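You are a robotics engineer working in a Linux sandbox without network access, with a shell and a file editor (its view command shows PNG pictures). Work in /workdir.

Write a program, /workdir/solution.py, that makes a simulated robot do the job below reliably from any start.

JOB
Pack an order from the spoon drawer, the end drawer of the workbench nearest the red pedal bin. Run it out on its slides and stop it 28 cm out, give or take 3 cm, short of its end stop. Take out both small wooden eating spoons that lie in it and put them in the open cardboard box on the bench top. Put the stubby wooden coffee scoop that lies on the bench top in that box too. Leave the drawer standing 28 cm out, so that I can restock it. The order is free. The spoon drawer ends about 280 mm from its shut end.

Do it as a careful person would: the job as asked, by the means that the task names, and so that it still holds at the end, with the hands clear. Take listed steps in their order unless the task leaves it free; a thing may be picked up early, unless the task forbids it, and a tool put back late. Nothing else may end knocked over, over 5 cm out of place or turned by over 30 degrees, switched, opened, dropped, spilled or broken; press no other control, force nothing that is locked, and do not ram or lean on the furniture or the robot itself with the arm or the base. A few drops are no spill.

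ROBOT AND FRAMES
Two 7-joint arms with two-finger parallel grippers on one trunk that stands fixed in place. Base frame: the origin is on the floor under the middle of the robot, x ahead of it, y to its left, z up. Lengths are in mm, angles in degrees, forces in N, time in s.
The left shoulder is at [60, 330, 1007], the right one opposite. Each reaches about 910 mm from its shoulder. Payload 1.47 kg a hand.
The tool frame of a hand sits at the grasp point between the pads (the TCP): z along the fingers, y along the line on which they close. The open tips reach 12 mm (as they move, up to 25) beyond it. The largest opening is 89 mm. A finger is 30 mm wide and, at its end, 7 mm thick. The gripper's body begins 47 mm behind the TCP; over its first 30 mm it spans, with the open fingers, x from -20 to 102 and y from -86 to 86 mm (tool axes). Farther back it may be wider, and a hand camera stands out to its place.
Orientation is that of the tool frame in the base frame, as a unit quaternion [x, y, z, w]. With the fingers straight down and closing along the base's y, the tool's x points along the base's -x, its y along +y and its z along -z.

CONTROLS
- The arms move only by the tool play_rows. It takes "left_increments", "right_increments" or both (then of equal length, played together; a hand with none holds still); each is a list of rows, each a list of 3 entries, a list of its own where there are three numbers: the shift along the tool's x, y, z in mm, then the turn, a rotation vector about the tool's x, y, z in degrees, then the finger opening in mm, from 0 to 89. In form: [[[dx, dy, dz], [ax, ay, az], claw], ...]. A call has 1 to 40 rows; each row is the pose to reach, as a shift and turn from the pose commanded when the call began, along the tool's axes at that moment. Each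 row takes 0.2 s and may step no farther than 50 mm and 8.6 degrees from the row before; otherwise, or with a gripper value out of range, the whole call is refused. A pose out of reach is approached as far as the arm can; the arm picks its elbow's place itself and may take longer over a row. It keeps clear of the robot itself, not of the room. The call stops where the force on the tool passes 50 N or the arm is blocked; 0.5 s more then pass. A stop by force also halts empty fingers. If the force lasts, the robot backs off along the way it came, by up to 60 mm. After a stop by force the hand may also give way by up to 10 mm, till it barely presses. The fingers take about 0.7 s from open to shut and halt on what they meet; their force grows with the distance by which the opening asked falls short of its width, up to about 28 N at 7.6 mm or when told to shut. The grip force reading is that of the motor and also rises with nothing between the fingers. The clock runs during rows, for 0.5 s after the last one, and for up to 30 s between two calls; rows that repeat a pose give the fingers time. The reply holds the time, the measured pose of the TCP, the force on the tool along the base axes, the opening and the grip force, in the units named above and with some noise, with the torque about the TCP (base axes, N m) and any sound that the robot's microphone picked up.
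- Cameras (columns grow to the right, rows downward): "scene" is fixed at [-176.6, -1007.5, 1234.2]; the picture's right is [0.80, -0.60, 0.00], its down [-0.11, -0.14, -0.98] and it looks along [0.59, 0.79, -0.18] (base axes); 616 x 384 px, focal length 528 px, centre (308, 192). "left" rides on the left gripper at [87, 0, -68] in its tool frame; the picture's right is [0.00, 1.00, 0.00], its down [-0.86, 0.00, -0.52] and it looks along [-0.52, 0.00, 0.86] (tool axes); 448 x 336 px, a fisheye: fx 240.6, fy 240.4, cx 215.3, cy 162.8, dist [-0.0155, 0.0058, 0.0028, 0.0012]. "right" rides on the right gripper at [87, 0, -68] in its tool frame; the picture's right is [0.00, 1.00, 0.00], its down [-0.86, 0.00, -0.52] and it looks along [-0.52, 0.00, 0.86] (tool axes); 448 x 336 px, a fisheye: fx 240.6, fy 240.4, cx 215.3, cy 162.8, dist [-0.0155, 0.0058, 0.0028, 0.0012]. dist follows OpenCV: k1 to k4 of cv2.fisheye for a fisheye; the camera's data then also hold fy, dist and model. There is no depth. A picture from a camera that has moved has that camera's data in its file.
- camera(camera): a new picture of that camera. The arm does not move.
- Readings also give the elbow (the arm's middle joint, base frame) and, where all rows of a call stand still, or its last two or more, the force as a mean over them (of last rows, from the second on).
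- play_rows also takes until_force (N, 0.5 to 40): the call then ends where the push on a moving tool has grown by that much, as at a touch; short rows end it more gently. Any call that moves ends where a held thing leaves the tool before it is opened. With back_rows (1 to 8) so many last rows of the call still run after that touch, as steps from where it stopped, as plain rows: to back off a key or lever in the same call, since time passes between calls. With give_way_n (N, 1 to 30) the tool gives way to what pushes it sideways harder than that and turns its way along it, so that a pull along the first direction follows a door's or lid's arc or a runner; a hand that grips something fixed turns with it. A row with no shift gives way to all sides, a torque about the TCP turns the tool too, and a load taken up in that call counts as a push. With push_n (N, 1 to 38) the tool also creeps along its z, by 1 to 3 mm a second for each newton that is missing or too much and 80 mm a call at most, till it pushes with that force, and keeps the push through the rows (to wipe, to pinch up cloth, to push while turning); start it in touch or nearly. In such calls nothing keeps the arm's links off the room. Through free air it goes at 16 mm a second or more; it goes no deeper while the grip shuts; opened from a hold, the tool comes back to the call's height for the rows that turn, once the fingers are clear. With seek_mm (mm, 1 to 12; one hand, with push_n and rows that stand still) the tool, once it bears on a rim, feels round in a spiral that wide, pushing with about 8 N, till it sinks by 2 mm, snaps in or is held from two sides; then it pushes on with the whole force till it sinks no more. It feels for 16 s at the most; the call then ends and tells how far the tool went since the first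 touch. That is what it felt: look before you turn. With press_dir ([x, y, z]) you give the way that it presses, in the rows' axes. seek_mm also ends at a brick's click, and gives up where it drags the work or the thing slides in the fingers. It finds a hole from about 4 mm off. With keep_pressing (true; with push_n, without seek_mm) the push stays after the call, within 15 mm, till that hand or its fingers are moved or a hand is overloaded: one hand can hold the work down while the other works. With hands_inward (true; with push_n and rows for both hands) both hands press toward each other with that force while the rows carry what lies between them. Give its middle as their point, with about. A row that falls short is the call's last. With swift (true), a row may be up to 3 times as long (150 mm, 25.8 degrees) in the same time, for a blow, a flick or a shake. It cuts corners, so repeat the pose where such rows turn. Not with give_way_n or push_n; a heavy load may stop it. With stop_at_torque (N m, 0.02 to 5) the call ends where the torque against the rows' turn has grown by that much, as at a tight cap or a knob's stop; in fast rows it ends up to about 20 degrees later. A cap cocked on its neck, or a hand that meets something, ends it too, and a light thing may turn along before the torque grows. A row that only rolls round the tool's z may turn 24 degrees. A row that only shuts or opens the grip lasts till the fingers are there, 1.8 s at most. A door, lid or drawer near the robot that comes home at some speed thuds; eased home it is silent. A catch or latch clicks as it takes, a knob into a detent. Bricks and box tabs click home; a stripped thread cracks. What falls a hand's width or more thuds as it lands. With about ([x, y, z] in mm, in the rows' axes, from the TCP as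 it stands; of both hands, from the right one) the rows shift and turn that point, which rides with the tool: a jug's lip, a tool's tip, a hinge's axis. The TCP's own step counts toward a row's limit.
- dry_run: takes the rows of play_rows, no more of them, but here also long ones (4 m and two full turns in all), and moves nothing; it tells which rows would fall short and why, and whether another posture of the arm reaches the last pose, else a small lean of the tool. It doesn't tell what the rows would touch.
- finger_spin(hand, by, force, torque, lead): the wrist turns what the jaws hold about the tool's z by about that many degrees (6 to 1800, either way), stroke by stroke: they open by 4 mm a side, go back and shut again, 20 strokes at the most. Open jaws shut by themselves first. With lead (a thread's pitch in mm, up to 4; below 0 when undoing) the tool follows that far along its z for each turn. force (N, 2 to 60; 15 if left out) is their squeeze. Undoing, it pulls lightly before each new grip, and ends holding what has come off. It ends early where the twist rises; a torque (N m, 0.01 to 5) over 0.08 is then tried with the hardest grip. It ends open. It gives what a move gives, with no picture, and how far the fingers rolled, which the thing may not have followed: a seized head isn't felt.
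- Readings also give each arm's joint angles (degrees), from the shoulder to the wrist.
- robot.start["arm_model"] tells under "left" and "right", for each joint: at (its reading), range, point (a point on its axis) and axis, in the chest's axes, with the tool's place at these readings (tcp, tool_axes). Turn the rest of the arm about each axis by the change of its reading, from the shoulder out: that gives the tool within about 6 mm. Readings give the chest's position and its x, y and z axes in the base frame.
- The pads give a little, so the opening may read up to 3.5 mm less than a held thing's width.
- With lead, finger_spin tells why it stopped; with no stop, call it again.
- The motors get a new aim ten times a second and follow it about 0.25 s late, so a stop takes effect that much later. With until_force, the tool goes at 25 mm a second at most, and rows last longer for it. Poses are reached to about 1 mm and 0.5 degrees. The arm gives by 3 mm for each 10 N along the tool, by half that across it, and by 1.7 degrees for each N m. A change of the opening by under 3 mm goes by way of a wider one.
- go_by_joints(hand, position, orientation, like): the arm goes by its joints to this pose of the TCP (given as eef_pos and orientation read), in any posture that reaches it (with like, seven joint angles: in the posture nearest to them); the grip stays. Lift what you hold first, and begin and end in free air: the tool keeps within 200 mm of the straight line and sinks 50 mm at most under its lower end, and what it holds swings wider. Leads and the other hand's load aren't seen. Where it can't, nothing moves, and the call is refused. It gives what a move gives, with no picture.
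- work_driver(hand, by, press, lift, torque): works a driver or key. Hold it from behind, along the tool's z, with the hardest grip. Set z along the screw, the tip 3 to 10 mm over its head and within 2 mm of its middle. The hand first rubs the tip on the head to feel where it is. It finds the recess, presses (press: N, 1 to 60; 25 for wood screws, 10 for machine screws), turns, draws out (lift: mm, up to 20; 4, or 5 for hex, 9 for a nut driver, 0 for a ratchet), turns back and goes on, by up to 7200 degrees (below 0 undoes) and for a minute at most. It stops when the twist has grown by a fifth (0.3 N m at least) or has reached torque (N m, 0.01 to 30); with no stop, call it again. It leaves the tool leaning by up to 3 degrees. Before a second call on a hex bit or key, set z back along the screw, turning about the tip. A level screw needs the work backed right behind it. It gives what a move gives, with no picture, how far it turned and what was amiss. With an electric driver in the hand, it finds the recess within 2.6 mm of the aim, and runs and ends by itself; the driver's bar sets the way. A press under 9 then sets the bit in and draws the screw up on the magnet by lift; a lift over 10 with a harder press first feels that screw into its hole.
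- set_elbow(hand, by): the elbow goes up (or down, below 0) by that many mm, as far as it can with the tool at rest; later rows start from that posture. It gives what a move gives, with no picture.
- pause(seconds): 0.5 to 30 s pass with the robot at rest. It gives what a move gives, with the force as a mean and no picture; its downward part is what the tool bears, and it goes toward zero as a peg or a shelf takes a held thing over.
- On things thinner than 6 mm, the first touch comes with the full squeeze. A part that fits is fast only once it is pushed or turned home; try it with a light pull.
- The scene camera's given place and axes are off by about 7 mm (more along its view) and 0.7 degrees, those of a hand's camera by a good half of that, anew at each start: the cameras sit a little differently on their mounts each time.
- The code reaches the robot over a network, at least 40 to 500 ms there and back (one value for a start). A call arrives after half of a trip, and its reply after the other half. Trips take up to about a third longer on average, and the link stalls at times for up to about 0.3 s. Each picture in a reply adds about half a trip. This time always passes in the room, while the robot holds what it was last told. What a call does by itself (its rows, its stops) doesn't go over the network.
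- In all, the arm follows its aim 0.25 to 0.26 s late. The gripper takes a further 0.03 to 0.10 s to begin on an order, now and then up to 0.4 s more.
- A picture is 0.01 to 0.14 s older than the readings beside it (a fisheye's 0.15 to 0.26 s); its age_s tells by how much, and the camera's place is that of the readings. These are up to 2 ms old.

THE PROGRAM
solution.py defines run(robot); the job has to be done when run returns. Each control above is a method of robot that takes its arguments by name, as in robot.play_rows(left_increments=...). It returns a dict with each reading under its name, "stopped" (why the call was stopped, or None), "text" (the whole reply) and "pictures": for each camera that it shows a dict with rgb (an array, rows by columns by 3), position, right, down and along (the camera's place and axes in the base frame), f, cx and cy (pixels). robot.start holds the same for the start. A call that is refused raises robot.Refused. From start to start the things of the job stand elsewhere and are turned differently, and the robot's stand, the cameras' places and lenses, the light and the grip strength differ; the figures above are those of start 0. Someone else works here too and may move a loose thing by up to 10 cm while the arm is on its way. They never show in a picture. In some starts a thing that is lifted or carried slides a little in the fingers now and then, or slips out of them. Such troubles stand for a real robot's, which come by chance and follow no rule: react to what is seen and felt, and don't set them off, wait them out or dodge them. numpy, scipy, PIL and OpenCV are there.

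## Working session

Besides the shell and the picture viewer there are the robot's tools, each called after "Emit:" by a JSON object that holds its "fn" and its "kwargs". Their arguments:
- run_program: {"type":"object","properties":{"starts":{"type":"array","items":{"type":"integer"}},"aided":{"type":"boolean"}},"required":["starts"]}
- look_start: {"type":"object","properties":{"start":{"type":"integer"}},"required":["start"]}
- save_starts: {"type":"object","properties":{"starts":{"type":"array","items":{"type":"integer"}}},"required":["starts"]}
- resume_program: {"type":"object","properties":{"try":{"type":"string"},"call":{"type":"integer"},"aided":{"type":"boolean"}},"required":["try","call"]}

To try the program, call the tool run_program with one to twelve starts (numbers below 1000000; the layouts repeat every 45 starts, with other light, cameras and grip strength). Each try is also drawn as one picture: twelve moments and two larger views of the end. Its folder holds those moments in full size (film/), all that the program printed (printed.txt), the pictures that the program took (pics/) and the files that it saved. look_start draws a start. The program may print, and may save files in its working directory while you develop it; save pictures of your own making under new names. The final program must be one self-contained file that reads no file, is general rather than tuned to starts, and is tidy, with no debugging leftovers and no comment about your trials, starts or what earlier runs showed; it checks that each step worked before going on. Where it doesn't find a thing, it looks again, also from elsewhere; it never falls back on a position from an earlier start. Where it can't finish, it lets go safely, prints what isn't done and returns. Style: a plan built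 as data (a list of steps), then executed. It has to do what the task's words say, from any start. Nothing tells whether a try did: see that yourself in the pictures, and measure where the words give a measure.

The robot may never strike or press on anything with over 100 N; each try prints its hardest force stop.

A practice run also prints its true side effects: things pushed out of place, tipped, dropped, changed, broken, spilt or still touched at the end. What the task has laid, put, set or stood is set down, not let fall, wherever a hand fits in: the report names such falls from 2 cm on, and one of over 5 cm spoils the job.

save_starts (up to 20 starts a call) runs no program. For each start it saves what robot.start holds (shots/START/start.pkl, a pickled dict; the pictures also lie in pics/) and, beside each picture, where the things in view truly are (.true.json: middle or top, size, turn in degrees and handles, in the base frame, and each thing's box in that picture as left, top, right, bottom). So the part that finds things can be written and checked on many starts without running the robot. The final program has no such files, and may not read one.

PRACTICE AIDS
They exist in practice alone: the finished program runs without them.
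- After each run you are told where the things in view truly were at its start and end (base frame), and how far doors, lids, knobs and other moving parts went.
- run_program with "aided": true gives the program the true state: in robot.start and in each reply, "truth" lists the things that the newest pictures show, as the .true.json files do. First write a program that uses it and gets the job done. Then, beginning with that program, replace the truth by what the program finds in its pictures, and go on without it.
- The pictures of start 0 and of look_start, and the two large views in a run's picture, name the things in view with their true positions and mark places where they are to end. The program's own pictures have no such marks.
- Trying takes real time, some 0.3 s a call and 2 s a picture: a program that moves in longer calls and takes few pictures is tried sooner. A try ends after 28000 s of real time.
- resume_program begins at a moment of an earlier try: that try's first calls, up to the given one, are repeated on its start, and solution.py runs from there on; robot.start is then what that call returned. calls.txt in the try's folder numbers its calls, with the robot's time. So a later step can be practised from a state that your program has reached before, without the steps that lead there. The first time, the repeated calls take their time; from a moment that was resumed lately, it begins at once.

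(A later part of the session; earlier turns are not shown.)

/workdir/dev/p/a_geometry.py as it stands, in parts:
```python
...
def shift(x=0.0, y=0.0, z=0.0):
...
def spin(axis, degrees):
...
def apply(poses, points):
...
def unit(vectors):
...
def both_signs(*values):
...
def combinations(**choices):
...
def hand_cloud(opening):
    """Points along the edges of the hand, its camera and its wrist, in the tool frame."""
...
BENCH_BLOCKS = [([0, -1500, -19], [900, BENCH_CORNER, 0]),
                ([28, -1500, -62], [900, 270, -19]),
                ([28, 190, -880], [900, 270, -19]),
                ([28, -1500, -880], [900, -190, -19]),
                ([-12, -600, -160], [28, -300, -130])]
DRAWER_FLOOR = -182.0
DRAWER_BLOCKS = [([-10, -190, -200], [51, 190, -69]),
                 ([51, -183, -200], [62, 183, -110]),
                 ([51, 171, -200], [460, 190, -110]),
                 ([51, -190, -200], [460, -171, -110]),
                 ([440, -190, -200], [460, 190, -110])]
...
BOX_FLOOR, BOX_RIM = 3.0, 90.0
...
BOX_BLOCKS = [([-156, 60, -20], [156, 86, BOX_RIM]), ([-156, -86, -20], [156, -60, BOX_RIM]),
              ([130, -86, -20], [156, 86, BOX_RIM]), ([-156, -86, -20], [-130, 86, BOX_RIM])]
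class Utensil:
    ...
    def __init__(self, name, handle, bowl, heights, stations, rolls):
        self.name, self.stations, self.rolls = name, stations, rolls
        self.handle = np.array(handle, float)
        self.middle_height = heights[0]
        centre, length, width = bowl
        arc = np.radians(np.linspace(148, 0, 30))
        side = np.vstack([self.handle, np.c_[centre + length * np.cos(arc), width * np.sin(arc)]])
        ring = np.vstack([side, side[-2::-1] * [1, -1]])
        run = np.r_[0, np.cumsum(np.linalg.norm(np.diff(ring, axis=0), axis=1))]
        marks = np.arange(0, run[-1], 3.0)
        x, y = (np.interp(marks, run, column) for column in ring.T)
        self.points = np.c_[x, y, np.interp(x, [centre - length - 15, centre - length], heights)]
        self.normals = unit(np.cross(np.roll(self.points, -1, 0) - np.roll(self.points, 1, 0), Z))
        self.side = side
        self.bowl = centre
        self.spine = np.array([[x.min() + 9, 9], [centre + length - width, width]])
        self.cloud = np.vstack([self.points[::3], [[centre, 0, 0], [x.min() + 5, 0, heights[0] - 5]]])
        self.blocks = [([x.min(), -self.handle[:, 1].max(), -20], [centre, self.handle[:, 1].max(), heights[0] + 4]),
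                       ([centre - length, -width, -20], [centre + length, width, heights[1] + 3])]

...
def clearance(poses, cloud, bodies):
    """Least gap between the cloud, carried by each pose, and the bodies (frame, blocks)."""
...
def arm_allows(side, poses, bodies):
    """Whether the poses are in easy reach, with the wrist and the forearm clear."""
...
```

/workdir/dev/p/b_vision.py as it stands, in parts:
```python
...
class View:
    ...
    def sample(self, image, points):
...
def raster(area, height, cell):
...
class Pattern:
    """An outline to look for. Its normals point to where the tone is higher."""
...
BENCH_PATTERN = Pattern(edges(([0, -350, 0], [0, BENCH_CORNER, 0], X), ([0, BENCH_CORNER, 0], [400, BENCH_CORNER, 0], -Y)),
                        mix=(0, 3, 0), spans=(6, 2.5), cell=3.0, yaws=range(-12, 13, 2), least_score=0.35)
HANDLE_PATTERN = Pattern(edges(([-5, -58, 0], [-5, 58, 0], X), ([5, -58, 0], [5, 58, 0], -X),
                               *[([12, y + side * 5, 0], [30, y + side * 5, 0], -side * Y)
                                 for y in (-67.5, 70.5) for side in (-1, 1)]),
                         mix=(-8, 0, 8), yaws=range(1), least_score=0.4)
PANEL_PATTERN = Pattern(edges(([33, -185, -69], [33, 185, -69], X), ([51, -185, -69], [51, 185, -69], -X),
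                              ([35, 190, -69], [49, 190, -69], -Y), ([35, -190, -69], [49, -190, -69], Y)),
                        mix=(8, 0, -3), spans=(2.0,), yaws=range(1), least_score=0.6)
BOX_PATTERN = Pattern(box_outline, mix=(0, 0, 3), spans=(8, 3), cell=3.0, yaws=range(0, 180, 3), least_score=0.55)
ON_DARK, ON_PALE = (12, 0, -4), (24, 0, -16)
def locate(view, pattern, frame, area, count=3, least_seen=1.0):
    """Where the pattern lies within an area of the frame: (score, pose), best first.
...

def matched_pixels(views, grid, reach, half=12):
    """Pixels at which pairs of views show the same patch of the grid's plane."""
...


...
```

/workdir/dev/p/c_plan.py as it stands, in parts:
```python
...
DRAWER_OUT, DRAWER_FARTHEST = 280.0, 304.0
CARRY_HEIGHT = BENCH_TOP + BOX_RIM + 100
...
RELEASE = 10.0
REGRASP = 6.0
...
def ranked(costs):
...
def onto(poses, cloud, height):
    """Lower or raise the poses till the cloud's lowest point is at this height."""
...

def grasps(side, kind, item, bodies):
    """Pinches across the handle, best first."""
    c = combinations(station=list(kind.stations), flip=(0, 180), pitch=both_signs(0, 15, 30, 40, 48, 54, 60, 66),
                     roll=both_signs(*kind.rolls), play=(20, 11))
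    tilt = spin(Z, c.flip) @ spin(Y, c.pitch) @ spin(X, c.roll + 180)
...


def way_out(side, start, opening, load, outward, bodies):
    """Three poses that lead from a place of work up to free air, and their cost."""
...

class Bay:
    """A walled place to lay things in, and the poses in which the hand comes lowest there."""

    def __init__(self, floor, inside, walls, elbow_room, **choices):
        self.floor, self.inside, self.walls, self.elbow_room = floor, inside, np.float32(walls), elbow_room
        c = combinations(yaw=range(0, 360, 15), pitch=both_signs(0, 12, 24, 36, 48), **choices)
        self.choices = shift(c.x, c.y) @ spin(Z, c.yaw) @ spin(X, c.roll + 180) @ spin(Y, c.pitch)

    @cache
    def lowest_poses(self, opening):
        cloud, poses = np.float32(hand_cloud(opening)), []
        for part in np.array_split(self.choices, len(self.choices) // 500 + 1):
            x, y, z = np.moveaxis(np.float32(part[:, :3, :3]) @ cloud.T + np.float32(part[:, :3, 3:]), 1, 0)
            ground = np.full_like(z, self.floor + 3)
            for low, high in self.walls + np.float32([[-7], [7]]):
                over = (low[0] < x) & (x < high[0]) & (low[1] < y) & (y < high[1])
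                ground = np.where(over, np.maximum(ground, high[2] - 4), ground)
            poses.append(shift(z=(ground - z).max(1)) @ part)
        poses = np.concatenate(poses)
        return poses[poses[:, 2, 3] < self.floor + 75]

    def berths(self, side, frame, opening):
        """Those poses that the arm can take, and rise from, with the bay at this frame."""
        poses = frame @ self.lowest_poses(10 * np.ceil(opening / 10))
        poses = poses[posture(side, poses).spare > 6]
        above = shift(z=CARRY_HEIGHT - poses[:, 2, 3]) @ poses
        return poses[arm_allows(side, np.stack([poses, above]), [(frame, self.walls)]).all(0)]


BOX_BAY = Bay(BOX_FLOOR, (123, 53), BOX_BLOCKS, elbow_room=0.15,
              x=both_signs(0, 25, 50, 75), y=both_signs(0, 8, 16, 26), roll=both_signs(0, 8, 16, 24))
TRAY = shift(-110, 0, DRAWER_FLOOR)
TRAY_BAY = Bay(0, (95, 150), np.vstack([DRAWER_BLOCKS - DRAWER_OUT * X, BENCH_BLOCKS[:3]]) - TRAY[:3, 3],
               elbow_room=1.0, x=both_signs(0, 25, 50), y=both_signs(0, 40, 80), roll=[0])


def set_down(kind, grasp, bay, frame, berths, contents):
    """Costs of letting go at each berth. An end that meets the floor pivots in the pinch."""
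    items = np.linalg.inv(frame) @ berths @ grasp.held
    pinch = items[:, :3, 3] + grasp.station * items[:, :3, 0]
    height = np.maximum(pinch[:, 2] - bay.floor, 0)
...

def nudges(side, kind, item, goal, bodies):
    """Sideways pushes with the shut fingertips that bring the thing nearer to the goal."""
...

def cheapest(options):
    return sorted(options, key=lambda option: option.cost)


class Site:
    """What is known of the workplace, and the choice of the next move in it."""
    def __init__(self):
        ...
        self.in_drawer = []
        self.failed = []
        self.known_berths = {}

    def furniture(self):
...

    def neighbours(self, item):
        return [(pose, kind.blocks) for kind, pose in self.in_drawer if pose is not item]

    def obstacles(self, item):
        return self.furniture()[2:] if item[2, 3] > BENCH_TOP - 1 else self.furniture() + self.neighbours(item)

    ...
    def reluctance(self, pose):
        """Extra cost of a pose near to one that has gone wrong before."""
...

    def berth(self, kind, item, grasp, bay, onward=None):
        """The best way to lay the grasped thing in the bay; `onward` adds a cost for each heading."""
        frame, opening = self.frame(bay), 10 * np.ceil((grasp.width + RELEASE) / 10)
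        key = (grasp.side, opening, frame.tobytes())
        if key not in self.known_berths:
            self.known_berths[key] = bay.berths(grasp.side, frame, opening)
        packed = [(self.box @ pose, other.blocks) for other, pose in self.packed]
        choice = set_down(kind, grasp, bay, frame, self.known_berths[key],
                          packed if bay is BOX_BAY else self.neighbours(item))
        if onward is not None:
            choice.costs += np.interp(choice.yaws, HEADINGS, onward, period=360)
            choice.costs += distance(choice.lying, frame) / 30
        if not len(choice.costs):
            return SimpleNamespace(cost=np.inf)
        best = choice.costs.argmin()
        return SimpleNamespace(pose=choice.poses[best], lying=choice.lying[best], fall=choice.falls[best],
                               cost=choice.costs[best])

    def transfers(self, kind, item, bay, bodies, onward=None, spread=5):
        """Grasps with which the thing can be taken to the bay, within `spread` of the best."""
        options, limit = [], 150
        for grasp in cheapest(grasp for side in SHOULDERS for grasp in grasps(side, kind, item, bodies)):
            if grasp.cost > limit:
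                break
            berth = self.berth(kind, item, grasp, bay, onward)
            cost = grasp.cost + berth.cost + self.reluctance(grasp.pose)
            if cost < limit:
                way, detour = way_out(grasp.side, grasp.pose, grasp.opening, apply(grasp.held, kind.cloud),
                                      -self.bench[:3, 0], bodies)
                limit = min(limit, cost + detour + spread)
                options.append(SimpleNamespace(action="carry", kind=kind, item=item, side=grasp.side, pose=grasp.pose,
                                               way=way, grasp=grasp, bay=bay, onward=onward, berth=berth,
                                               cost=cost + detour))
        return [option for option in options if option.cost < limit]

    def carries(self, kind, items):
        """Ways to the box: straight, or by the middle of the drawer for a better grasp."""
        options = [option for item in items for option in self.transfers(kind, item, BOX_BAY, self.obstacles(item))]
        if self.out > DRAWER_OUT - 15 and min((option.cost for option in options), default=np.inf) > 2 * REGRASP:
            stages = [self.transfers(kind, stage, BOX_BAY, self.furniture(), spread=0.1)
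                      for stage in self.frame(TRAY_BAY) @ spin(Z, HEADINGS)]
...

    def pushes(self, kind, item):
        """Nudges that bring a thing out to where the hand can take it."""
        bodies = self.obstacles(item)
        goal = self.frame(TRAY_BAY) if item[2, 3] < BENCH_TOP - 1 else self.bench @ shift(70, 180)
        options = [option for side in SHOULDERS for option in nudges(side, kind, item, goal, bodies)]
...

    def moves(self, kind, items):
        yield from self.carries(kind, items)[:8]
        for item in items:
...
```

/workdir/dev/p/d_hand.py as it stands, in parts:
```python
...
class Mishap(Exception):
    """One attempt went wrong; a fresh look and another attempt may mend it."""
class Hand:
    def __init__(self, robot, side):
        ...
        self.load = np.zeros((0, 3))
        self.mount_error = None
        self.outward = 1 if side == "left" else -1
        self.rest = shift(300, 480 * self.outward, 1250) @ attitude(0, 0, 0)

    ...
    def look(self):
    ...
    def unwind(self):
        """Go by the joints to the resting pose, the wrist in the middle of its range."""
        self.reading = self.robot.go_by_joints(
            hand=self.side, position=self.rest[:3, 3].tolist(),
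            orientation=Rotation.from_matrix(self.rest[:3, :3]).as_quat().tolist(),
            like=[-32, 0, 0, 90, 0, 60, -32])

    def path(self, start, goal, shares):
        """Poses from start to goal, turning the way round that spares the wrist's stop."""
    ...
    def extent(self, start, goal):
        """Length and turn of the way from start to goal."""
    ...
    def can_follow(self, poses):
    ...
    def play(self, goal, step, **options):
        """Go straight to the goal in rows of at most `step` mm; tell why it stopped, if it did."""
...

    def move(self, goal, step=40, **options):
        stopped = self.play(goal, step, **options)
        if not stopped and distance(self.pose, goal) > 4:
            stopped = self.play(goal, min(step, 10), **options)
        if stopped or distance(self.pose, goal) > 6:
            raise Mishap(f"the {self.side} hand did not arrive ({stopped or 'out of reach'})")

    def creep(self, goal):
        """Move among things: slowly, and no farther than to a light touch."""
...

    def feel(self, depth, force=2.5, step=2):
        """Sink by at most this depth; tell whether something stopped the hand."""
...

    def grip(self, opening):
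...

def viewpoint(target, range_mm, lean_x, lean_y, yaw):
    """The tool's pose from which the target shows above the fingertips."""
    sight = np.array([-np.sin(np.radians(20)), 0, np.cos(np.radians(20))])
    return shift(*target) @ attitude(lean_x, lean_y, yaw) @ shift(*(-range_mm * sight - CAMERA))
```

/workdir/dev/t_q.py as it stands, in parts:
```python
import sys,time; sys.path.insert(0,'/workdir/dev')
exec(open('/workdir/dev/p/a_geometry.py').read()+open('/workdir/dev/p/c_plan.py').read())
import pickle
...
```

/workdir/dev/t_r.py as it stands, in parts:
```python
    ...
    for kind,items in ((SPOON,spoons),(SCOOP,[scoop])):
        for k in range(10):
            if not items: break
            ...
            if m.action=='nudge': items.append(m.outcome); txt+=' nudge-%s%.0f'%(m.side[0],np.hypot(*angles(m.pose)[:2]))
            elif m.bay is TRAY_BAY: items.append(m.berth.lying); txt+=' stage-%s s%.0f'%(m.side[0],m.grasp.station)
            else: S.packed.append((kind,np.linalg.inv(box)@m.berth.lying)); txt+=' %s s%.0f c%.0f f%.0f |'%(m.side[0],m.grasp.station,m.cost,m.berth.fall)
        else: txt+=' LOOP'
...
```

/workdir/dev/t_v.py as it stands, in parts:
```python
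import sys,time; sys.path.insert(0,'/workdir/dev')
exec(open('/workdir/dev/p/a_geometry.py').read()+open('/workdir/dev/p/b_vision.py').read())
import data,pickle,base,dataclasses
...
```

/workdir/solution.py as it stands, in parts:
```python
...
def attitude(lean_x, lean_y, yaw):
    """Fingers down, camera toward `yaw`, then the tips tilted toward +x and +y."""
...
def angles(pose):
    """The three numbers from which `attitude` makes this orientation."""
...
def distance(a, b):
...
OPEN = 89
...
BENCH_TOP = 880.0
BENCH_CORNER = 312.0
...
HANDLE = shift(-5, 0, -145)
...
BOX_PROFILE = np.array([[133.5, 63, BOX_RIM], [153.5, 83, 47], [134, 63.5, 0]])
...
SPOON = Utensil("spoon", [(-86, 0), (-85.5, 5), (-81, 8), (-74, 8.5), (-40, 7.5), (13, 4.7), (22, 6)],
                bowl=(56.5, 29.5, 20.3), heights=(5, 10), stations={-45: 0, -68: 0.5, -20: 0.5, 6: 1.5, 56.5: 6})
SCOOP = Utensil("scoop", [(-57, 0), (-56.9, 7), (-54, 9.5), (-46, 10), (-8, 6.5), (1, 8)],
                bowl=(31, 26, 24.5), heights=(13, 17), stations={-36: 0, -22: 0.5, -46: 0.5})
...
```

```bash
cd /workdir; python3 - <<'EOF'
s=open('dev/p/c_plan.py').read()
a=s.index('class Bay:'); b=s.index('def nudges(')
s=s[:a]+'''class Bay:
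    """A walled place to lay things in, and the poses in which the hand comes lowest there."""

    def __init__(self, floor, rim, inside, walls, spacing, **choices):
        self.floor, self.rim, self.inside, self.walls, self.spacing = floor, rim, inside, np.float32(walls), spacing
        c = combinations(yaw=range(0, 360, 15), pitch=both_signs(0, 12, 24, 36, 48), **choices)
        self.choices = shift(c.x, c.y) @ spin(Z, c.yaw) @ spin(X, c.roll + 180) @ spin(Y, c.pitch)

    @cache
    def lowest_poses(self, opening):
        cloud, poses = np.float32(hand_cloud(opening)), []
        for part in np.array_split(self.choices, len(self.choices) // 500 + 1):
            x, y, z = np.moveaxis(np.float32(part[:, :3, :3]) @ cloud.T + np.float32(part[:, :3, 3:]), 1, 0)
            ground = np.full_like(z, self.floor + 3)
            for low, high in self.walls + np.float32([[-7], [7]]):
                over = (low[0] < x) & (x < high[0]) & (low[1] < y) & (y < high[1])
                ground = np.where(over, np.maximum(ground, high[2] - 4), ground)
            poses.append(shift(z=(ground - z).max(1)) @ part)
        poses = np.concatenate(poses)
        return poses[poses[:, 2, 3] < self.floor + 85]

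    def berths(self, side, frame, opening):
        """Those of the lowest poses that the arm can take with the bay at this frame."""
        poses = self.lowest_poses(opening)
        return poses[arm_allows(side, frame @ poses, [(frame, self.walls)])]


BOX_BAY = Bay(BOX_FLOOR, BOX_RIM, inside=(123, 53), walls=BOX_BLOCKS, spacing=0.15,
              x=both_signs(0, 25, 50, 75), y=both_signs(0, 8, 16, 26), roll=both_signs(0, 8, 16, 24, 32))
TRAY = shift(-110, 0, DRAWER_FLOOR)
TRAY_BAY = Bay(0, BOX_RIM - DRAWER_FLOOR, inside=(95, 150), spacing=1.0,
               walls=np.vstack([DRAWER_BLOCKS - DRAWER_OUT * X, BENCH_BLOCKS[:3]]) - TRAY[:3, 3],
               x=both_signs(0, 25, 50), y=both_signs(0, 40, 80), roll=[0])


def set_down(kind, grasp, bay, frame, berths, contents, onward):
    """The berth at which the held thing is let go most gently.

    An end that meets the floor first pivots in the pinch. `onward` is a further cost
    for each of the HEADINGS in which the thing may come to lie.
    """
    in_hand = np.c_[grasp.held[:, :2], grasp.held @ [grasp.station, 0, 0, 1]]
    axis, sideways, pinch = (berths.reshape(-1, 4) @ in_hand).reshape(-1, 4, 3).transpose(2, 0, 1)
    height, rise = np.maximum(pinch[:, 2] - bay.floor, 0), axis[:, 2]
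    levers = np.maximum([grasp.station - kind.side[0, 0], kind.bowl - grasp.station], 15)
    settled = np.clip(rise, -height / levers[1], height / levers[0])
    strain = np.abs(rise - settled) * 100 / np.where(rise > 0, *levers)
    falls = height - grasp.station * settled
    heading = unit(axis[:, :2])
    middle = pinch[:, :2] - grasp.station * heading
    fits = (np.abs(rise) < 0.72) & (strain < 1.1) & (falls < 42)
    for along, radius in kind.ends:
        fits &= (np.abs(middle + along * heading) + radius < bay.inside).all(1)
    yaws = np.degrees(np.arctan2(heading[:, 1], heading[:, 0]))
    costs = (falls / 8) ** 2 + 2 * np.maximum(falls - 17, 0) + 3 * strain ** 2 + 5 * sideways[:, 2] ** 2
    if onward is not None:
        costs += np.interp(yaws, HEADINGS, onward, period=360) + np.linalg.norm(middle, axis=1) / 30
    chosen = np.flatnonzero(fits)[np.argsort(costs[fits])[:400]]
    poses = frame @ berths[chosen]
    lowest_parts = np.vstack([apply(grasp.held, kind.cloud[::2]), [[15, 0, 28], [-15, 0, 28]]])
    entries = onto(poses, lowest_parts, frame[2, 3] + bay.rim + 14)
    lying = frame @ shift(*middle[chosen].T, bay.floor) @ spin(Z, yaws[chosen])
    overlap = np.clip(15 - clearance(poses, [22 * Z], contents), 0, 20)
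    overlap += np.clip(8 - clearance(lying, kind.cloud[::3], contents), 0, 20)
    costs = np.where(arm_allows(grasp.side, entries, []), costs[chosen] + overlap * bay.spacing, np.inf)
    for best in ranked(costs):
        return SimpleNamespace(pose=poses[best], entry=entries[best], lying=lying[best], fall=falls[chosen[best]],
                               cost=costs[best])
    return SimpleNamespace(cost=np.inf)


'''+s[b:]
a=s.index('    def berth(self'); b=s.index('    def pushes(')
s=s[:a]+'''    def berth(self, kind, item, grasp, bay, onward=None):
        frame, opening = self.frame(bay), 10 * np.ceil((grasp.width + RELEASE) / 10)
        key = (grasp.side, opening, frame.tobytes())
        if key not in self.known_berths:
            self.known_berths[key] = bay.berths(grasp.side, frame, opening)
        packed = [(self.box @ pose, other.blocks) for other, pose in self.packed]
        contents = packed if bay is BOX_BAY else self.neighbours(item)
        return set_down(kind, grasp, bay, frame, self.known_berths[key], contents, onward)

    def transfers(self, kind, item, bay, onward=None):
        """The few best grasps with which the thing can be taken to the bay."""
        options, limit, bodies = [], 100, self.obstacles(item)
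        for grasp in cheapest(grasp for side in SHOULDERS for grasp in grasps(side, kind, item, bodies)):
            if grasp.cost + (0 if onward is None else min(onward)) > limit:
                break
            berth = self.berth(kind, item, grasp, bay, onward)
            cost = grasp.cost + berth.cost + self.reluctance(grasp.pose)
            if cost < limit:
                way, detour = way_out(grasp.side, grasp.pose, grasp.opening, apply(grasp.held, kind.cloud),
                                      -self.bench[:3, 0], bodies)
                move = SimpleNamespace(action="carry", kind=kind, item=item, side=grasp.side, pose=grasp.pose, way=way,
                                       grasp=grasp, bay=bay, onward=onward, berth=berth, cost=cost + detour)
                options = cheapest(options + [move] * int(np.isfinite(detour)))[:4]
                limit = min(limit, options[-1].cost) if len(options) == 4 else limit
        return options

    def onward_costs(self, kind):
        """What the way to the box costs from the middle of the drawer, for each heading."""
        to_box, costs = {}, np.full(len(HEADINGS), 100.0)
        for index, item in enumerate(self.frame(TRAY_BAY) @ spin(Z, HEADINGS)):
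            for side in SHOULDERS:
                for grasp in grasps(side, kind, item, self.furniture(), plain=True):
                    key = (side, *grasp.held.round(1).ravel())
                    if key not in to_box:
                        to_box[key] = self.berth(kind, item, grasp, BOX_BAY).cost
                    costs[index] = min(costs[index], grasp.cost + to_box[key])
        return costs + REGRASP * (1 + 2 * self.regrasps)

    def carries(self, kind, items):
        """Ways to the box: straight, or by the middle of the drawer for a better grasp."""
        options = cheapest(option for item in items for option in self.transfers(kind, item, BOX_BAY))
        if not options or options[0].cost > 2 * REGRASP:
            onward = self.onward_costs(kind)
            options += [option for item in items for option in self.transfers(kind, item, TRAY_BAY, onward)]
        return cheapest(options)

'''+s[b:]
s=s.replace("        self.failed = []\n","        self.failed = []\n        self.regrasps = 0\n")
s=s.replace("def grasps(side, kind, item, bodies):","def grasps(side, kind, item, bodies, plain=False):")
s=s.replace("roll=both_signs(*kind.rolls), play=(20, 11))","roll=[0] if plain else both_signs(*kind.rolls), play=[20] if plain else [20, 11])")
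s=s.replace("yield from self.carries(kind, items)[:8]","yield from self.carries(kind, items)")
open('dev/p/c_plan.py','w').write(s)
g=open('dev/p/a_geometry.py').read()
g=g.replace("self.spine = np.array([[x.min() + 9, 9], [centre + length - width, width]])","self.ends = [(x.min() + 9, 9), (centre + length - width, width)]")
open('dev/p/a_geometry.py','w').write(g)
t=open('dev/t_r.py').read()
t=t.replace("items.append(m.berth.lying); txt+=","items.append(m.berth.lying); S.regrasps+=1; txt+=").replace("else: S.packed.append","else: S.regrasps=0; S.packed.append").replace("range(10)","range(8)")
open('dev/t_r.py','w').write(t)
EOF
export OMP_NUM_THREADS=1; (timeout 560 python3 dev/t_r.py 0 > /tmp/a.txt 2>&1 &  timeout 560 python3 dev/t_r.py 1 > /tmp/b.txt 2>&1; wait); cat /tmp/a.txt /tmp/b.txt | sort -n
```

```text
0  l s-45 c41 f29 | stage-l s-45 l s-45 c42 f29 | l s-22 c8 f15 | t9
1  r s-68 c5 f17 | nudge-l22 stage-l s-20 r s-45 c4 f6 | r s-36 c4 f10 | t9
2  r s6 c13 f11 | nudge-l46 r s-68 c6 f15 | r s-22 c7 f11 | t7
3  stage-l s-45 l s-45 c3 f6 | nudge-l46 l s-68 c9 f11 | l s-22 c5 f6 | t7
4  r s-45 c5 f6 | stage-l s-45 r s-45 c6 f6 | stage-l s-36 r s-22 c3 f7 | t10
5  r s-68 c4 f5 | nudge-l46 r s-68 c7 f17 | r s-36 c5 f6 | t5
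6  stage-l s6 r s-68 c15 f16 | stage-l s6 r s-68 c14 f16 | stage-l s-36 r s-36 c2 f5 | t20
7  r s56 c16 f12 | stage-l s-68 r s-45 c6 f6 | stage-l s-36 r s-36 c5 f8 | t10
8  r s-68 c40 f27 | stage-l s-45 r s-45 c38 f27 | l s-46 c8 f17 | t7
9  l s-68 c3 f5 | r s-68 c5 f13 | l s-22 c3 f10 | t5
10  r s-68 c3 f5 | stage-l s-45 l s-45 c5 f6 | l s-36 c3 f5 | t10
11  r s-68 c5 f17 | stage-l s6 r s-45 c4 f6 | stage-l s-36 r s-36 c2 f8 | t14
12  stage-r s-45 r s-45 c3 f6 | nudge-l36 stage-l s-45 r s-45 c4 f6 | r s-22 c5 f7 | t17
13  l s-68 c6 f17 | stage-l s-45 l s-45 c4 f6 | stage-l s-46 l s-36 c2 f8 | t15
14  r s-68 c6 f7 | stage-r s-45 r s-45 c5 f6 | l s-22 c5 f7 | t9
15  nudge-l46 r s-68 c6 f10 | nudge-l46 stage-l s6 r s-68 c8 f7 | stage-l s-22 r s-36 c1 f5 | t19
16  l s-68 c3 f5 | nudge-l22 l s-45 c7 f6 | l s-22 c4 f7 | t9
17  r s-45 c3 f6 | stage-r s-45 r s-45 c5 f6 | r s-36 c3 f6 | t8
18  stage-l s6 r s-45 c4 f6 | stage-r s-20 r s-45 c4 f6 | l s-22 c7 f12 | t14
19  r s-68 c40 f27 | PULL nudge-r46 stage-l s6 r s-45 c33 f26 | nudge-l36 stage-l s-22 r s-36 c4 f8 | t12
20  stage-l s6 r s-45 c31 f26 | nudge-r46 stage-l s56 r s-45 c33 f26 | stage-l s-36 r s-46 c5 f9 | t15
21  stage-l s-45 r s-68 c38 f28 | stage-r s56 r s-68 c40 f28 | stage-l s-36 r s-46 c5 f11 | t17
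22  stage-l s-45 r s-45 c11 f14 | nudge-l46 r s-45 c9 f14 | r s-22 c5 f13 | t12
23  nudge-l36 r s-68 c26 f23 | PULL nudge-l46 stage-l s-45 r s-68 c23 f23 | stage-l s-36 r s-36 c3 f11 | t17
24  stage-l s-45 r s-45 c3 f6 | stage-l s6 r s-45 c4 f6 | stage-l s-36 r s-36 c2 f5 | t14
25  r s-68 c5 f17 | stage-l s6 r s-45 c4 f6 | stage-l s-36 r s-36 c2 f8 | t12
26  r s-68 c6 f7 | nudge-l36 stage-l s-45 r s-45 c4 f6 | r s-36 c5 f4 | t11
27  stage-l s-45 r s-68 c22 f23 | nudge-l36 stage-l s-45 r s-68 c23 f23 | l s-36 c5 f14 | t16
28  r s-45 c3 f6 | stage-l s6 r s-45 c3 f6 | r s-22 c8 f7 | t9
29  stage-r s-45 r s-45 c5 f6 | stage-r s-45 r s-45 c5 f6 | l s-36 c6 f11 | t10
30  r s-45 c3 f6 | r s-45 c8 f16 | r s-36 c3 f4 | t5
31  nudge-r59 r s-68 c5 f5 | nudge-l36 r s-68 c5 f13 | stage-l s-36 r s-36 c2 f8 | t8
32  r s-45 c6 f16 | r s-68 c8 f13 | l s-22 c5 f3 | t5
33  r s-68 c3 f13 | stage-r s-68 r s-45 c2 f6 | r s-22 c6 f11 | t8
34  nudge-r36 PULL nudge-l46 nudge-l22 nudge-l0 STUCK['(56 -60 170)', '(-94 78 -98)'] stage-l s-36 r s-46 c6 f17 | t12
35  PULL STUCK['(64 20 93)', '(44 -142 8)'] r s-22 c4 f3 | t3
36  nudge-l46 l s56 c14 f13 | nudge-l46 r s56 c19 f13 | l s-22 c4 f7 | t11
37  l s-68 c3 f5 | stage-l s6 l s-45 c5 f6 | l s-36 c5 f5 | t7
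38  stage-l s-45 l s-68 c6 f7 | nudge-l22 stage-l s-45 l s-68 c8 f7 | l s-36 c4 f9 | t12
39  r s-45 c4 f16 | PULL STUCK['(7 148 -10)'] l s-22 c5 f7 | t6
40  r s-45 c4 f6 | stage-l s-45 r s-45 c5 f6 | stage-l s-36 r s-36 c2 f5 | t10
41  r s-45 c3 f6 | r s-68 c4 f13 | r s-36 c2 f5 | t5
42  r s-68 c34 f26 | nudge-l46 r s-68 c36 f26 | l s-36 c8 f16 | t6
43  stage-l s56 r s-45 c2 f6 | nudge-l36 r s-45 c4 f6 | r s-46 c4 f4 | t6
44  r s-68 c25 f24 | PULL nudge-l46 stage-l s-45 r s-68 c35 f26 | r s-46 c11 f15 | t10
```

```bash
cd /workdir; cat > dev/p/e_job.py <<'EOF'
# -------------------------------------------------------------------------- the job

SURVEYS = [([740, 60, BENCH_TOP], 500, 38, -5, 0), ([720, 260, BENCH_TOP], 450, 32, 0, 0),
           ([700, -120, BENCH_TOP], 480, 40, -25, -25)]
DRAWER_VIEWS = [((-120, 0), 340, 32), ((-10, 60), 300, 46), ((-10, -60), 300, 46), ((-130, 0), 300, 15)]
BENCH_AREA, BOX_AREA = (0, 420, -560, BENCH_CORNER), (60, 400, -520, 220)
ORDER = {SPOON: 2, SCOOP: 1}


def utensil_pattern(kind, mix):
    return Pattern(kind.outline, mix, least_score=0.72 if mix is ON_PALE else 0.66)


def distinct(matches, apart=25):
    """The poses of the matches, without those that repeat a better one."""
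    poses = []
    for _, pose in sorted(matches, key=lambda match: -match[0]):
        if all(np.abs(pose - other)[:2].dot([apart, 0, 0, 1]).max() > apart for other in poses):
            poses.append(pose)
    return poses


def offset(a, b):
    """How far apart two poses of a thing are, its turn counted at 60 mm from the middle."""
    return distance(a, b) + 60 * np.linalg.norm(a[:3, 0] - b[:3, 0])


class Job:
    def __init__(self, robot):
        self.site = Site()
        self.hands = {side: Hand(robot, side) for side in SHOULDERS}
        self.left = self.hands["left"]
        self.worker = None
        self.carried = None
        self.unseen = None
        self.last_in_drawer = {SPOON: True, SCOOP: False}

    # Getting about

    def call_up(self, hand):
        """One hand works at a time; the other waits at rest."""
        if self.worker not in (None, hand):
            self.rest(self.worker)
        self.worker = hand

    def rest(self, hand):
        hand.withdraw()
        if hand.pose[2, 3] < CARRY_HEIGHT + 40:
            hand.play(shift(-30, 0, CARRY_HEIGHT + 60 - hand.pose[2, 3]) @ hand.pose, 40)
        hand.unwind()

    def route(self, hand, goal):
        """Straight to the goal where that is clear, else over the top of everything."""
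        cloud = np.vstack([hand_cloud(hand.opening), hand.load])
        gaps = clearance(hand.path(hand.pose, goal, np.linspace(0, 1, 25)), cloud, self.site.furniture())
        if gaps.min() >= min(30, gaps[0] - 2, gaps[-1] - 2):
            return [goal]
        return [shift(z=max(CARRY_HEIGHT - pose[2, 3], 0)) @ pose for pose in (hand.pose, goal)] + [goal]

    def travel(self, hand, goal):
        self.call_up(hand)
        if not hand.can_follow(self.route(hand, goal)):
            self.rest(hand)
        for stop in self.route(hand, goal):
            hand.move(stop)

    def look_from(self, hand, pose):
        hand.opening = OPEN
        self.travel(hand, pose)
        return hand.look()

    # Looking

    def find_bench(self):
        """Find the corner of the bench by the red bin, and learn how the left camera sits."""
        for hand in self.hands.values():
            hand.unwind()
        for survey in SURVEYS:
            view = self.look_from(self.left, viewpoint(*survey))
            corners = locate(view, BENCH_PATTERN, shift(z=BENCH_TOP), (480, 770, -220, 170), count=4, least_seen=0.7)
            corners = [pose for _, pose in corners if shows_red_bin(view, pose)]
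            if corners:
                break
        else:
            raise Mishap("the end of the bench by the red bin was not found")
        views = self.calibrate(self.left, corners[0] @ shift(130, 130), [view])
        fits = [np.r_[pose[:2, 3], angles(pose @ spin(X, 180))[2]] for view in views
                for _, pose in locate(view, BENCH_PATTERN, corners[0], (-25, 25, -25, 25), count=1, least_seen=0.5)]
        if len(fits) < 2:
            raise Mishap("the views of the bench do not agree")
        x, y, yaw = np.median(fits, 0)
        self.site.bench = shift(x, y, BENCH_TOP) @ spin(Z, yaw)

    def calibrate(self, hand, spot, views):
        for lean, yaw in ((25, -75), (40, 0), (25, 75)):
            views.append(self.look_from(hand, viewpoint(spot[:3, 3], 330, lean, 0, yaw)))
        hand.mount_error = calibrate(views, apply(spot, raster((-120, 200, -230, 170), 0, 1.5)))
        return views

    def calibrate_right(self):
        hand, box = self.hands["right"], np.linalg.inv(self.site.bench) @ self.site.box
        spot = self.site.bench @ shift(130, box[1, 3] - 280)
        self.calibrate(hand, spot, [self.look_from(hand, viewpoint(spot[:3, 3] + 50 * X, 480, 35, 0, 0))])

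    def spot_box(self, view, frame, area, least_seen):
        """Update the place of the box from this view; tell whether it was seen."""
        for _, box in locate(view, BOX_PATTERN, frame, area, least_seen=least_seen):
            known = box if self.site.box is None else self.site.box
            self.site.box = box if box[:3, 0] @ known[:3, 0] > 0 else box @ spin(Z, 180)
            return True
        return False

    def find_box(self):
        if not any(self.spot_box(self.look_from(self.left, viewpoint(*survey)), self.site.bench, BOX_AREA, 0.9)
                   for survey in SURVEYS):
            raise Mishap("the box was not found")

    def drawer_view(self, spot, range_mm, lean):
        target = self.site.bench @ shift(*spot, DRAWER_FLOOR)
        return self.look_from(self.left, viewpoint(target[:3, 3], range_mm, lean, 0, 0))

    def spot_drawer(self, view):
        """Update how far the drawer is out from the top edge of its front; tell whether it was seen."""
        for _, front in locate(view, PANEL_PATTERN, self.site.bench, (-345, -120, -12, 12), least_seen=0.6):
            self.site.out = -(np.linalg.inv(self.site.bench) @ front)[0, 3]
            return True
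        return False

    def search_drawer(self, kind, wanted):
        matches = []
        for place in DRAWER_VIEWS:
            view = self.drawer_view(*place)
            if place is DRAWER_VIEWS[0]:
                self.spot_drawer(view)
            matches += locate(view, utensil_pattern(kind, ON_DARK), self.site.bench @ shift(z=DRAWER_FLOOR),
                              (60 - self.site.out, 160, -170, 170), count=5)
            if len(distinct(match for match in matches if match[0] > 0.8)) >= wanted:
                break
        items = distinct(matches)[:wanted]
        self.site.in_drawer = [entry for entry in self.site.in_drawer if entry[0] is not kind]
        self.site.in_drawer += [(kind, item) for item in items]
        return items

    def search_bench(self, kind, wanted):
        for survey in SURVEYS:
            view = self.look_from(self.left, viewpoint(*survey))
            self.spot_box(view, self.site.bench, BOX_AREA, 0.9)
            items = distinct(locate(view, utensil_pattern(kind, ON_PALE), self.site.bench, BENCH_AREA, count=8))
            items = [item for item in items if not self.site.in_box(item)]
            if items:
                return items[:wanted]
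        return []

    def search_box(self, kind):
        """The things of this kind that show in the box, by the better of two views."""
        hand, found = self.worker, []
        for lean in (24, 36):
            aside = np.clip((self.site.box[1, 3] - SHOULDERS[hand.side][1]) / 15, -25, 25)
            view = self.look_from(hand, viewpoint(self.site.box[:3, 3], 290, lean, aside, aside))
            if not self.spot_box(view, self.site.box, (-130, 130, -130, 130), 0.7):
                self.find_box()
                continue
            matches = locate(view, Pattern(kind.outline, ON_DARK, least_score=0.55), self.site.box @ shift(z=BOX_FLOOR),
                             (-85, 85, -50, 50), count=5)
            print("   box", kind.name, [round(m[0], 2) for m in matches])  # DEBUG
            found = max(found, distinct(matches), key=len)
            if len(found) >= self.site.count(kind):
                break
        return found

    def confirm(self, hand, move):
        """Look at the thing from close by; return the shift that corrects the move."""
        mix = ON_PALE if on_bench(move.item) else ON_DARK
        matches = locate(hand.look(), utensil_pattern(move.kind, mix), move.item, (-20, 20, -20, 20), least_seen=0.5)
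        print("   close", [(round(s, 2), round(offset(p, move.item), 1)) for s, p in matches])  # DEBUG
        for _, item in matches:
            if offset(item, move.item) < 16:
                return item @ np.linalg.inv(move.item)
        missed_before, self.unseen = self.unseen, move.item
        if missed_before is None or offset(missed_before, move.item) > 8:
            raise Mishap(f"the {move.kind.name} is not where it was seen")
        return np.eye(4)

    # The drawer

    def find_handle(self):
        handle, hand = self.site.bench @ HANDLE, self.left
        self.travel(hand, handle @ shift(-200, 60, 300) @ attitude(40, 0, -45))
        for aside in (0, 40, -40):
            view = self.look_from(hand, handle @ shift(-70, aside, 110) @ attitude(40, 0, -90))
            for _, seen in locate(view, HANDLE_PATTERN, handle, (-25, 25, -25, 25), least_seen=0.7):
                self.site.bench = shift(*(seen - handle)[:3, 3]) @ self.site.bench
                return
        raise Mishap("the handle of the spoon drawer was not found")

    def slide_drawer(self, out):
        hand, site = self.left, self.site

        def at_handle(x, z, lean=45, yaw=-90):
            return site.bench @ shift(-site.out) @ HANDLE @ shift(x, 0, z) @ attitude(lean, 0, yaw)

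        def exit_way():
            return [at_handle(-35, 35), at_handle(-15, 205, 30, -45) if site.out > 150 else at_handle(-70, 110, 40)]

        hand.opening = 30
        self.travel(hand, exit_way()[1])
        hand.way_back = exit_way()
        hand.move(exit_way()[0], 25)
        hand.creep(at_handle(-7, 7))
        hand.grip(0)
        try:
            if not 5 < hand.width < 15:
                raise Mishap("the fingers missed the drawer's handle")
            start = hand.pose
            stopped = hand.play(shift(*(site.out - out) * site.bench[:3, 0]) @ start, 12, give_way_n=8)
            site.out -= (hand.pose - start)[:3, 3] @ site.bench[:3, 0]
            print("   slid", round(site.out, 1), stopped, hand.reading["left_ft_force"], np.round(angles(hand.pose)))  # DEBUG
            hand.way_back = exit_way()
            if stopped:
                raise Mishap(f"the drawer did not run freely ({stopped})")
        finally:
            hand.grip(30)
        hand.withdraw()
        site.in_drawer = []

    def measure_drawer(self):
        return any(self.spot_drawer(self.drawer_view(*DRAWER_VIEWS[index])) for index in (0, 3))

    def set_drawer(self, out):
        if self.site.out > 150:
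            self.measure_drawer()
        if abs(self.site.out - out) > 10:
            self.slide_drawer(out)
            if not self.measure_drawer():
                raise Mishap("the front of the drawer is not to be seen")
        print(f"The drawer stands {self.site.out:.0f} mm out.")
        if abs(self.site.out - out) > 10:
            raise Mishap("the drawer does not stand where it should")

    # Handling the things

    def reach_down(self, hand, move, opening):
        """Bring the fingertips to just above the support, beside the thing; return the correction."""
        near, middle, top = move.way
        hand.opening = opening
        self.travel(hand, top)
        hand.way_back = [top]
        hand.lower(middle)
        correction = self.confirm(hand, move)
        near, pose = correction @ near, correction @ move.pose
        hand.way_back = [middle, top]
        hand.creep(near)
        hand.way_back = [near, middle, top]
        hand.creep(shift(z=3) @ pose)
        touched = hand.feel(10)
        print("   floor", touched, round(hand.pose[2, 3] - pose[2, 3], 1))  # DEBUG
        if hand.pose[2, 3] > pose[2, 3] + 1.5:
            raise Mishap(f"a finger landed on the {move.kind.name}")
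        if touched:
            hand.move(shift(z=1.2) @ hand.pose)
        return correction

    def nudge(self, hand, move):
        correction = self.reach_down(hand, move, 0)
        start = hand.pose
        stroke = (correction @ (move.end - move.pose))[:3, 3]
        stopped = hand.play(shift(*stroke) @ start, 5, until_force=6)
        print("   nudged", stopped, round(distance(hand.pose, start)))  # DEBUG
        if not stopped:
            hand.way_back = [correction @ move.exit_way[0], *move.exit_way[1:]]
        else:
            hand.way_back.insert(0, start)
        hand.withdraw()

    def carry(self, hand, move):
        self.reach_down(hand, move, move.grasp.opening)
        self.carried = SimpleNamespace(pose=hand.pose, way=list(hand.way_back), opening=move.grasp.opening)
        hand.grip(0)
        print("   width", hand.width, round(move.grasp.width, 1))  # DEBUG
        if not -5 < hand.width - move.grasp.width < 5:
            hand.grip(move.grasp.opening)
            raise Mishap(f"the fingers missed the {move.kind.name}")
        hand.load = apply(move.grasp.held, move.kind.cloud)
        hand.withdraw(careful=True)
        berth = self.aim_at_box(hand, move) if move.bay is BOX_BAY else move.berth
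        self.travel(hand, berth.entry)
        self.lay_down(hand, move, berth)
        self.last_in_drawer[move.kind] = move.bay is TRAY_BAY
        if move.bay is TRAY_BAY:
            self.site.regrasps += 1
        else:
            self.check_packed(move.kind, berth.lying)

    def aim_at_box(self, hand, move):
        """Look at the box on the way there, since it may have been moved, and choose the berth anew."""
        berth = move.berth
        for _ in range(3):
            before = self.site.box
            back = 70 * unit((SHOULDERS[hand.side] - berth.entry[:3, 3]) * [1, 1, 0])
            self.travel(hand, shift(*back + 70 * Z) @ berth.entry)
            seen = self.spot_box(hand.look(), before, (-130, 130, -130, 130), 0.6)
            print("   box seen", seen, round(offset(self.site.box, before), 1))  # DEBUG
            if not seen:
                self.travel(hand, viewpoint(before[:3, 3], 420, 32, -10 * hand.outward, 0))
                if not self.spot_box(hand.look(), self.site.bench, BOX_AREA, 0.7):
                    raise Mishap("the box is not to be seen")
            if offset(self.site.box, before) < 12:
                change = self.site.box @ np.linalg.inv(before)
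                return SimpleNamespace(pose=change @ berth.pose, entry=change @ berth.entry,
                                       lying=change @ berth.lying, fall=berth.fall)
            berth = self.site.berth(move.kind, move.item, move.grasp, BOX_BAY)
            if not np.isfinite(berth.cost):
                raise Mishap("the box has been moved out of this grasp's reach")
        raise Mishap("the box does not stay put")

    def lay_down(self, hand, move, berth):
        if not hand.holds():
            raise Mishap(f"the {move.kind.name} slipped out")
        hand.way_back = [berth.entry]
        hand.lower(shift(z=BOX_RIM) @ berth.pose if move.bay is TRAY_BAY else berth.entry)
        touched = hand.feel(hand.pose[2, 3] - berth.pose[2, 3] + 3, force=7, step=5)
        short = hand.pose[2, 3] - berth.pose[2, 3]
        print("   laid", touched, round(short, 1), round(berth.fall), hand.width)  # DEBUG
        if not hand.holds():
            raise Mishap(f"the {move.kind.name} slipped out")
        if short > 14 or berth.fall + short > 44:
            raise Mishap(f"something is in the way of the {move.kind.name}")
        hand.release(move.grasp.width + RELEASE)
        hand.withdraw()

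    def check_packed(self, kind, lying):
        self.site.packed.append((kind, np.linalg.inv(self.site.box) @ lying))
        found = self.search_box(kind)
        if len(found) < self.site.count(kind) and self.search_bench(kind, 1):
            self.site.packed.pop()
            raise Mishap(f"the {kind.name} lies beside the box")
        self.site.regrasps, self.site.failed = 0, []

    def next_move(self, kind, items):
        """The best move that the arm can follow."""
        for move in self.site.moves(kind, items):
            hand = self.hands[move.side]
            if hand.mount_error is None:
                self.calibrate_right()
            onward = [move.berth.entry, move.berth.pose] if move.action == "carry" else [move.end]
            stops = [*move.way[::-1], move.pose] + move.way * (move.action == "carry") + onward
            if hand.can_follow(stops):
                return move
            if hand is self.worker:
                self.rest(hand)
                if hand.can_follow(stops):
                    return move
            print("   cannot follow", move.side, move.action)  # DEBUG
        return None

    def pack(self, kind, number):
        """Handle things of this kind until so many of them are in the box."""
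        for _ in range(8):
            if self.site.count(kind) >= number:
                return
            searches = (self.search_drawer, self.search_bench)[::1 if self.last_in_drawer[kind] else -1]
            wanted = ORDER[kind] - self.site.count(kind)
            items = searches[0](kind, wanted) or searches[1](kind, wanted)
            if not items:
                self.site.recount(kind, self.search_box(kind))
                if self.site.count(kind) < number:
                    raise Mishap(f"no {kind.name} was found")
                return
            self.last_in_drawer[kind] = not on_bench(items[0])
            move = self.next_move(kind, items)
            print("  ", kind.name, [np.round((np.linalg.inv(self.site.bench) @ i)[:3, 3]) for i in items], move and (move.side, move.action, round(move.cost), np.round(angles(move.pose)), move.action == "carry" and (move.grasp.station, move.bay is BOX_BAY, round(move.berth.fall), np.round(angles(move.berth.pose)))))  # DEBUG
            if move is not None:
                self.site.failed.append(move.pose)
                getattr(self, move.action)(self.hands[move.side], move)
            elif self.site.out < DRAWER_FARTHEST - 6 and not on_bench(items[0]):
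                self.slide_drawer(DRAWER_FARTHEST)
            else:
                raise Mishap(f"the hands cannot get at the {kind.name}")
        raise Mishap(f"the {kind.name} has not come into the box")

    def recover(self):
        """After a mishap: back into free air, and put what is still held back where it lay."""
        hand = self.worker
        if hand is None:
            return
        hand.withdraw()
        if hand.holds():
            near, middle, top = self.carried.way
            try:
                self.travel(hand, top)
                hand.way_back = self.carried.way
                hand.lower(middle)
                hand.creep(near)
                hand.play(self.carried.pose, 4, until_force=4)
            except Mishap:
                hand.feel(400, force=4, step=5)
        if len(hand.load):
            hand.release(self.carried.opening)
        self.rest(hand)

    def clear_hands(self):
        if self.worker is not None:
            self.rest(self.worker)


@dataclass
class Step:
    name: str
    action: object
    arguments: tuple = ()
    attempts: int = 3
    vital: bool = False


PLAN = [
    Step("find the end of the bench by the red bin", Job.find_bench, vital=True),
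    Step("find the box", Job.find_box, vital=True),
    Step("find the spoon drawer's handle", Job.find_handle, vital=True),
    Step("run the drawer out", Job.set_drawer, (DRAWER_OUT,), vital=True),
    Step("pack the first spoon", Job.pack, (SPOON, 1), attempts=6),
    Step("pack the second spoon", Job.pack, (SPOON, 2), attempts=6),
    Step("pack the coffee scoop", Job.pack, (SCOOP, 1), attempts=6),
    Step("leave the drawer 28 cm out", Job.set_drawer, (DRAWER_OUT,)),
    Step("take the hands away", Job.clear_hands),
]


def carry_out(job, step):
    """Try a step till it has worked; tell whether it has."""
    for attempt in range(step.attempts):
        try:
            step.action(job, *step.arguments)
            return True
        except Mishap as mishap:
            print(f"{step.name}, attempt {attempt + 1}: {mishap}")
            job.recover()
    return False


def run(robot):
    job, left_to_do = Job(robot), list(PLAN)
    for step in PLAN:
        if carry_out(job, step):
            left_to_do.remove(step)
        elif step.vital:
            break
    print("Not done: " + "; ".join(step.name for step in left_to_do) if left_to_do else "The order is packed.")
EOF
python3 - <<'EOF'
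s=open('dev/p/d_hand.py').read()
s=s.replace("        self.mount_error = None\n","        self.mount_error = None\n        self.way_back = []\n")
s=s.replace('''        self.reading = self.robot.go_by_joints(
            hand=self.side, position=self.rest[:3, 3].tolist(),
            orientation=Rotation.from_matrix(self.rest[:3, :3]).as_quat().tolist(),
            like=[-32, 0, 0, 90, 0, 60, -32])
''','''        orientation = Rotation.from_matrix(self.rest[:3, :3]).as_quat()
        try:
            self.reading = self.robot.go_by_joints(hand=self.side, position=self.rest[:3, 3].tolist(),
                                                   orientation=orientation.tolist(), like=[-32, 0, 0, 90, 0, 60, -32])
        except self.robot.Refused as refusal:
            print("   unwind refused", refusal)  # DEBUG
            self.play(self.rest, 40)
''')
s=s.replace('''    def move(self, goal, step=40, **options):
        stopped =''','''    def move(self, goal, step=40, **options):
        length, turn = self.extent(self.pose, goal)
        if length < 0.8 and turn < 1 and abs(self.width - self.opening) < 3:
            return
        stopped =''')
s=s.replace('''    def feel(self''','''    def lower(self, goal):
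        """Come down to a pose near things: briskly at first, then creeping."""
        if self.pose[2, 3] > goal[2, 3] + 60:
            self.move(shift(z=35) @ goal, 25)
        self.creep(goal)

    def withdraw(self, careful=False):
        """Follow the way back into free air; if careful, a snag on the way is a mishap."""
        while self.way_back:
            stop = self.way_back[0]
            if careful and len(self.way_back) > 1:
                self.creep(stop)
            elif careful:
                self.move(stop, 25)
            elif len(self.way_back) > 1:
                self.play(stop, 20, until_force=15)
            else:
                self.play(stop, 20)
            self.way_back = self.way_back[1:]

    def feel(self''')
s=s.replace('''

def viewpoint''','''
    def release(self, opening):
        self.grip(opening)
        self.load = np.zeros((0, 3))

    def holds(self):
        return len(self.load) > 0 and self.width > 4


def viewpoint''')
open('dev/p/d_hand.py','w').write(s)
s=open('dev/p/c_plan.py').read()
s=s.replace('''def cheapest(options):''','''def on_bench(item):
    return item[2, 3] > BENCH_TOP - 1


def cheapest(options):''')
s=s.replace("if item[2, 3] > BENCH_TOP - 1 else self.furniture()","if on_bench(item) else self.furniture()")
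s=s.replace("goal = self.frame(TRAY_BAY) if item[2, 3] < BENCH_TOP - 1 else self.bench @ shift(70, 180)","goal = self.bench @ shift(70, 180) if on_bench(item) else self.frame(TRAY_BAY)")
s=s.replace('''    def neighbours(self''','''    def count(self, kind):
        return sum(packed is kind for packed, _ in self.packed)

    def recount(self, kind, items):
        """Take these things, seen in the box, as its contents of that kind."""
        self.packed = [entry for entry in self.packed if entry[0] is not kind]
        self.packed += [(kind, np.linalg.inv(self.box) @ item) for item in items]

    def in_box(self, item):
        return (np.abs(np.linalg.inv(self.box) @ item)[:2, 3] < BOX_PROFILE[0, :2]).all()

    def neighbours(self''')
open('dev/p/c_plan.py','w').write(s)
s=open('dev/p/b_vision.py').read()
s=s.replace('''def matched_pixels(''','''def shows_red_bin(view, bench):
    """Whether the red bin shows beyond the end of a bench at this pose."""
    beyond = view.sample(view.rgb, apply(bench, raster((-200, 300, BENCH_CORNER, 560), 0, 3)))
    red, green, blue = np.moveaxis(beyond, -1, 0)
    return ((red > 1.8 * green) & (red > 1.6 * blue) & (red > 40)).sum() > 200


def matched_pixels(''')
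open('dev/p/b_vision.py','w').write(s)
EOF
cat > dev/mk.sh <<'EOF'
cd /workdir; python3 - "$@" <<'PY'
import sys
parts=[open('dev/p/%s.py'%n).read().strip('\n') for n in ('a_geometry','b_vision','c_plan','d_hand','e_job')]
s='\n\n\n'.join(parts)+'\n'
if 'final' in sys.argv: s=''.join(l for l in s.splitlines(True) if '# DEBUG' not in l)
for a in sys.argv[1:]:
    if a.endswith('.py'): s+='\n\n'+open(a).read()
open('solution.py','w').write(s); compile(s,'s','exec'); print(len(s.splitlines()),'lines')
PY
EOF
sh dev/mk.sh; grep -n "locate(" dev/t_v.py | head -3 | cut -c1-200
```

```text
1307 lines
17:        s,p=locate(V(L[0],np.zeros(6)),any_(BENCH_PATTERN),shift(z=880),(500,750,-150,150))[0]; R['bench0'].append([s,*xyy(np.linalg.inv(B)@p)]); t1=time.time()
19:        s,p=locate(vs[0],any_(BENCH_PATTERN),B,(-20,20,-20,20))[0]; R['bench'].append([s,*xyy(np.linalg.inv(B)@p)])
20:        e=[e for e in L if e[0]=='handle'][-1]; v=V(e,err); o=locate(v,any_(HANDLE_PATTERN),B@HANDLE,(-25,25,-25,25),least_seen=.7); s,p=o[0]; R['handle'].append([s,*xyy(np.linalg.inv(B@HANDLE)@p)]
```

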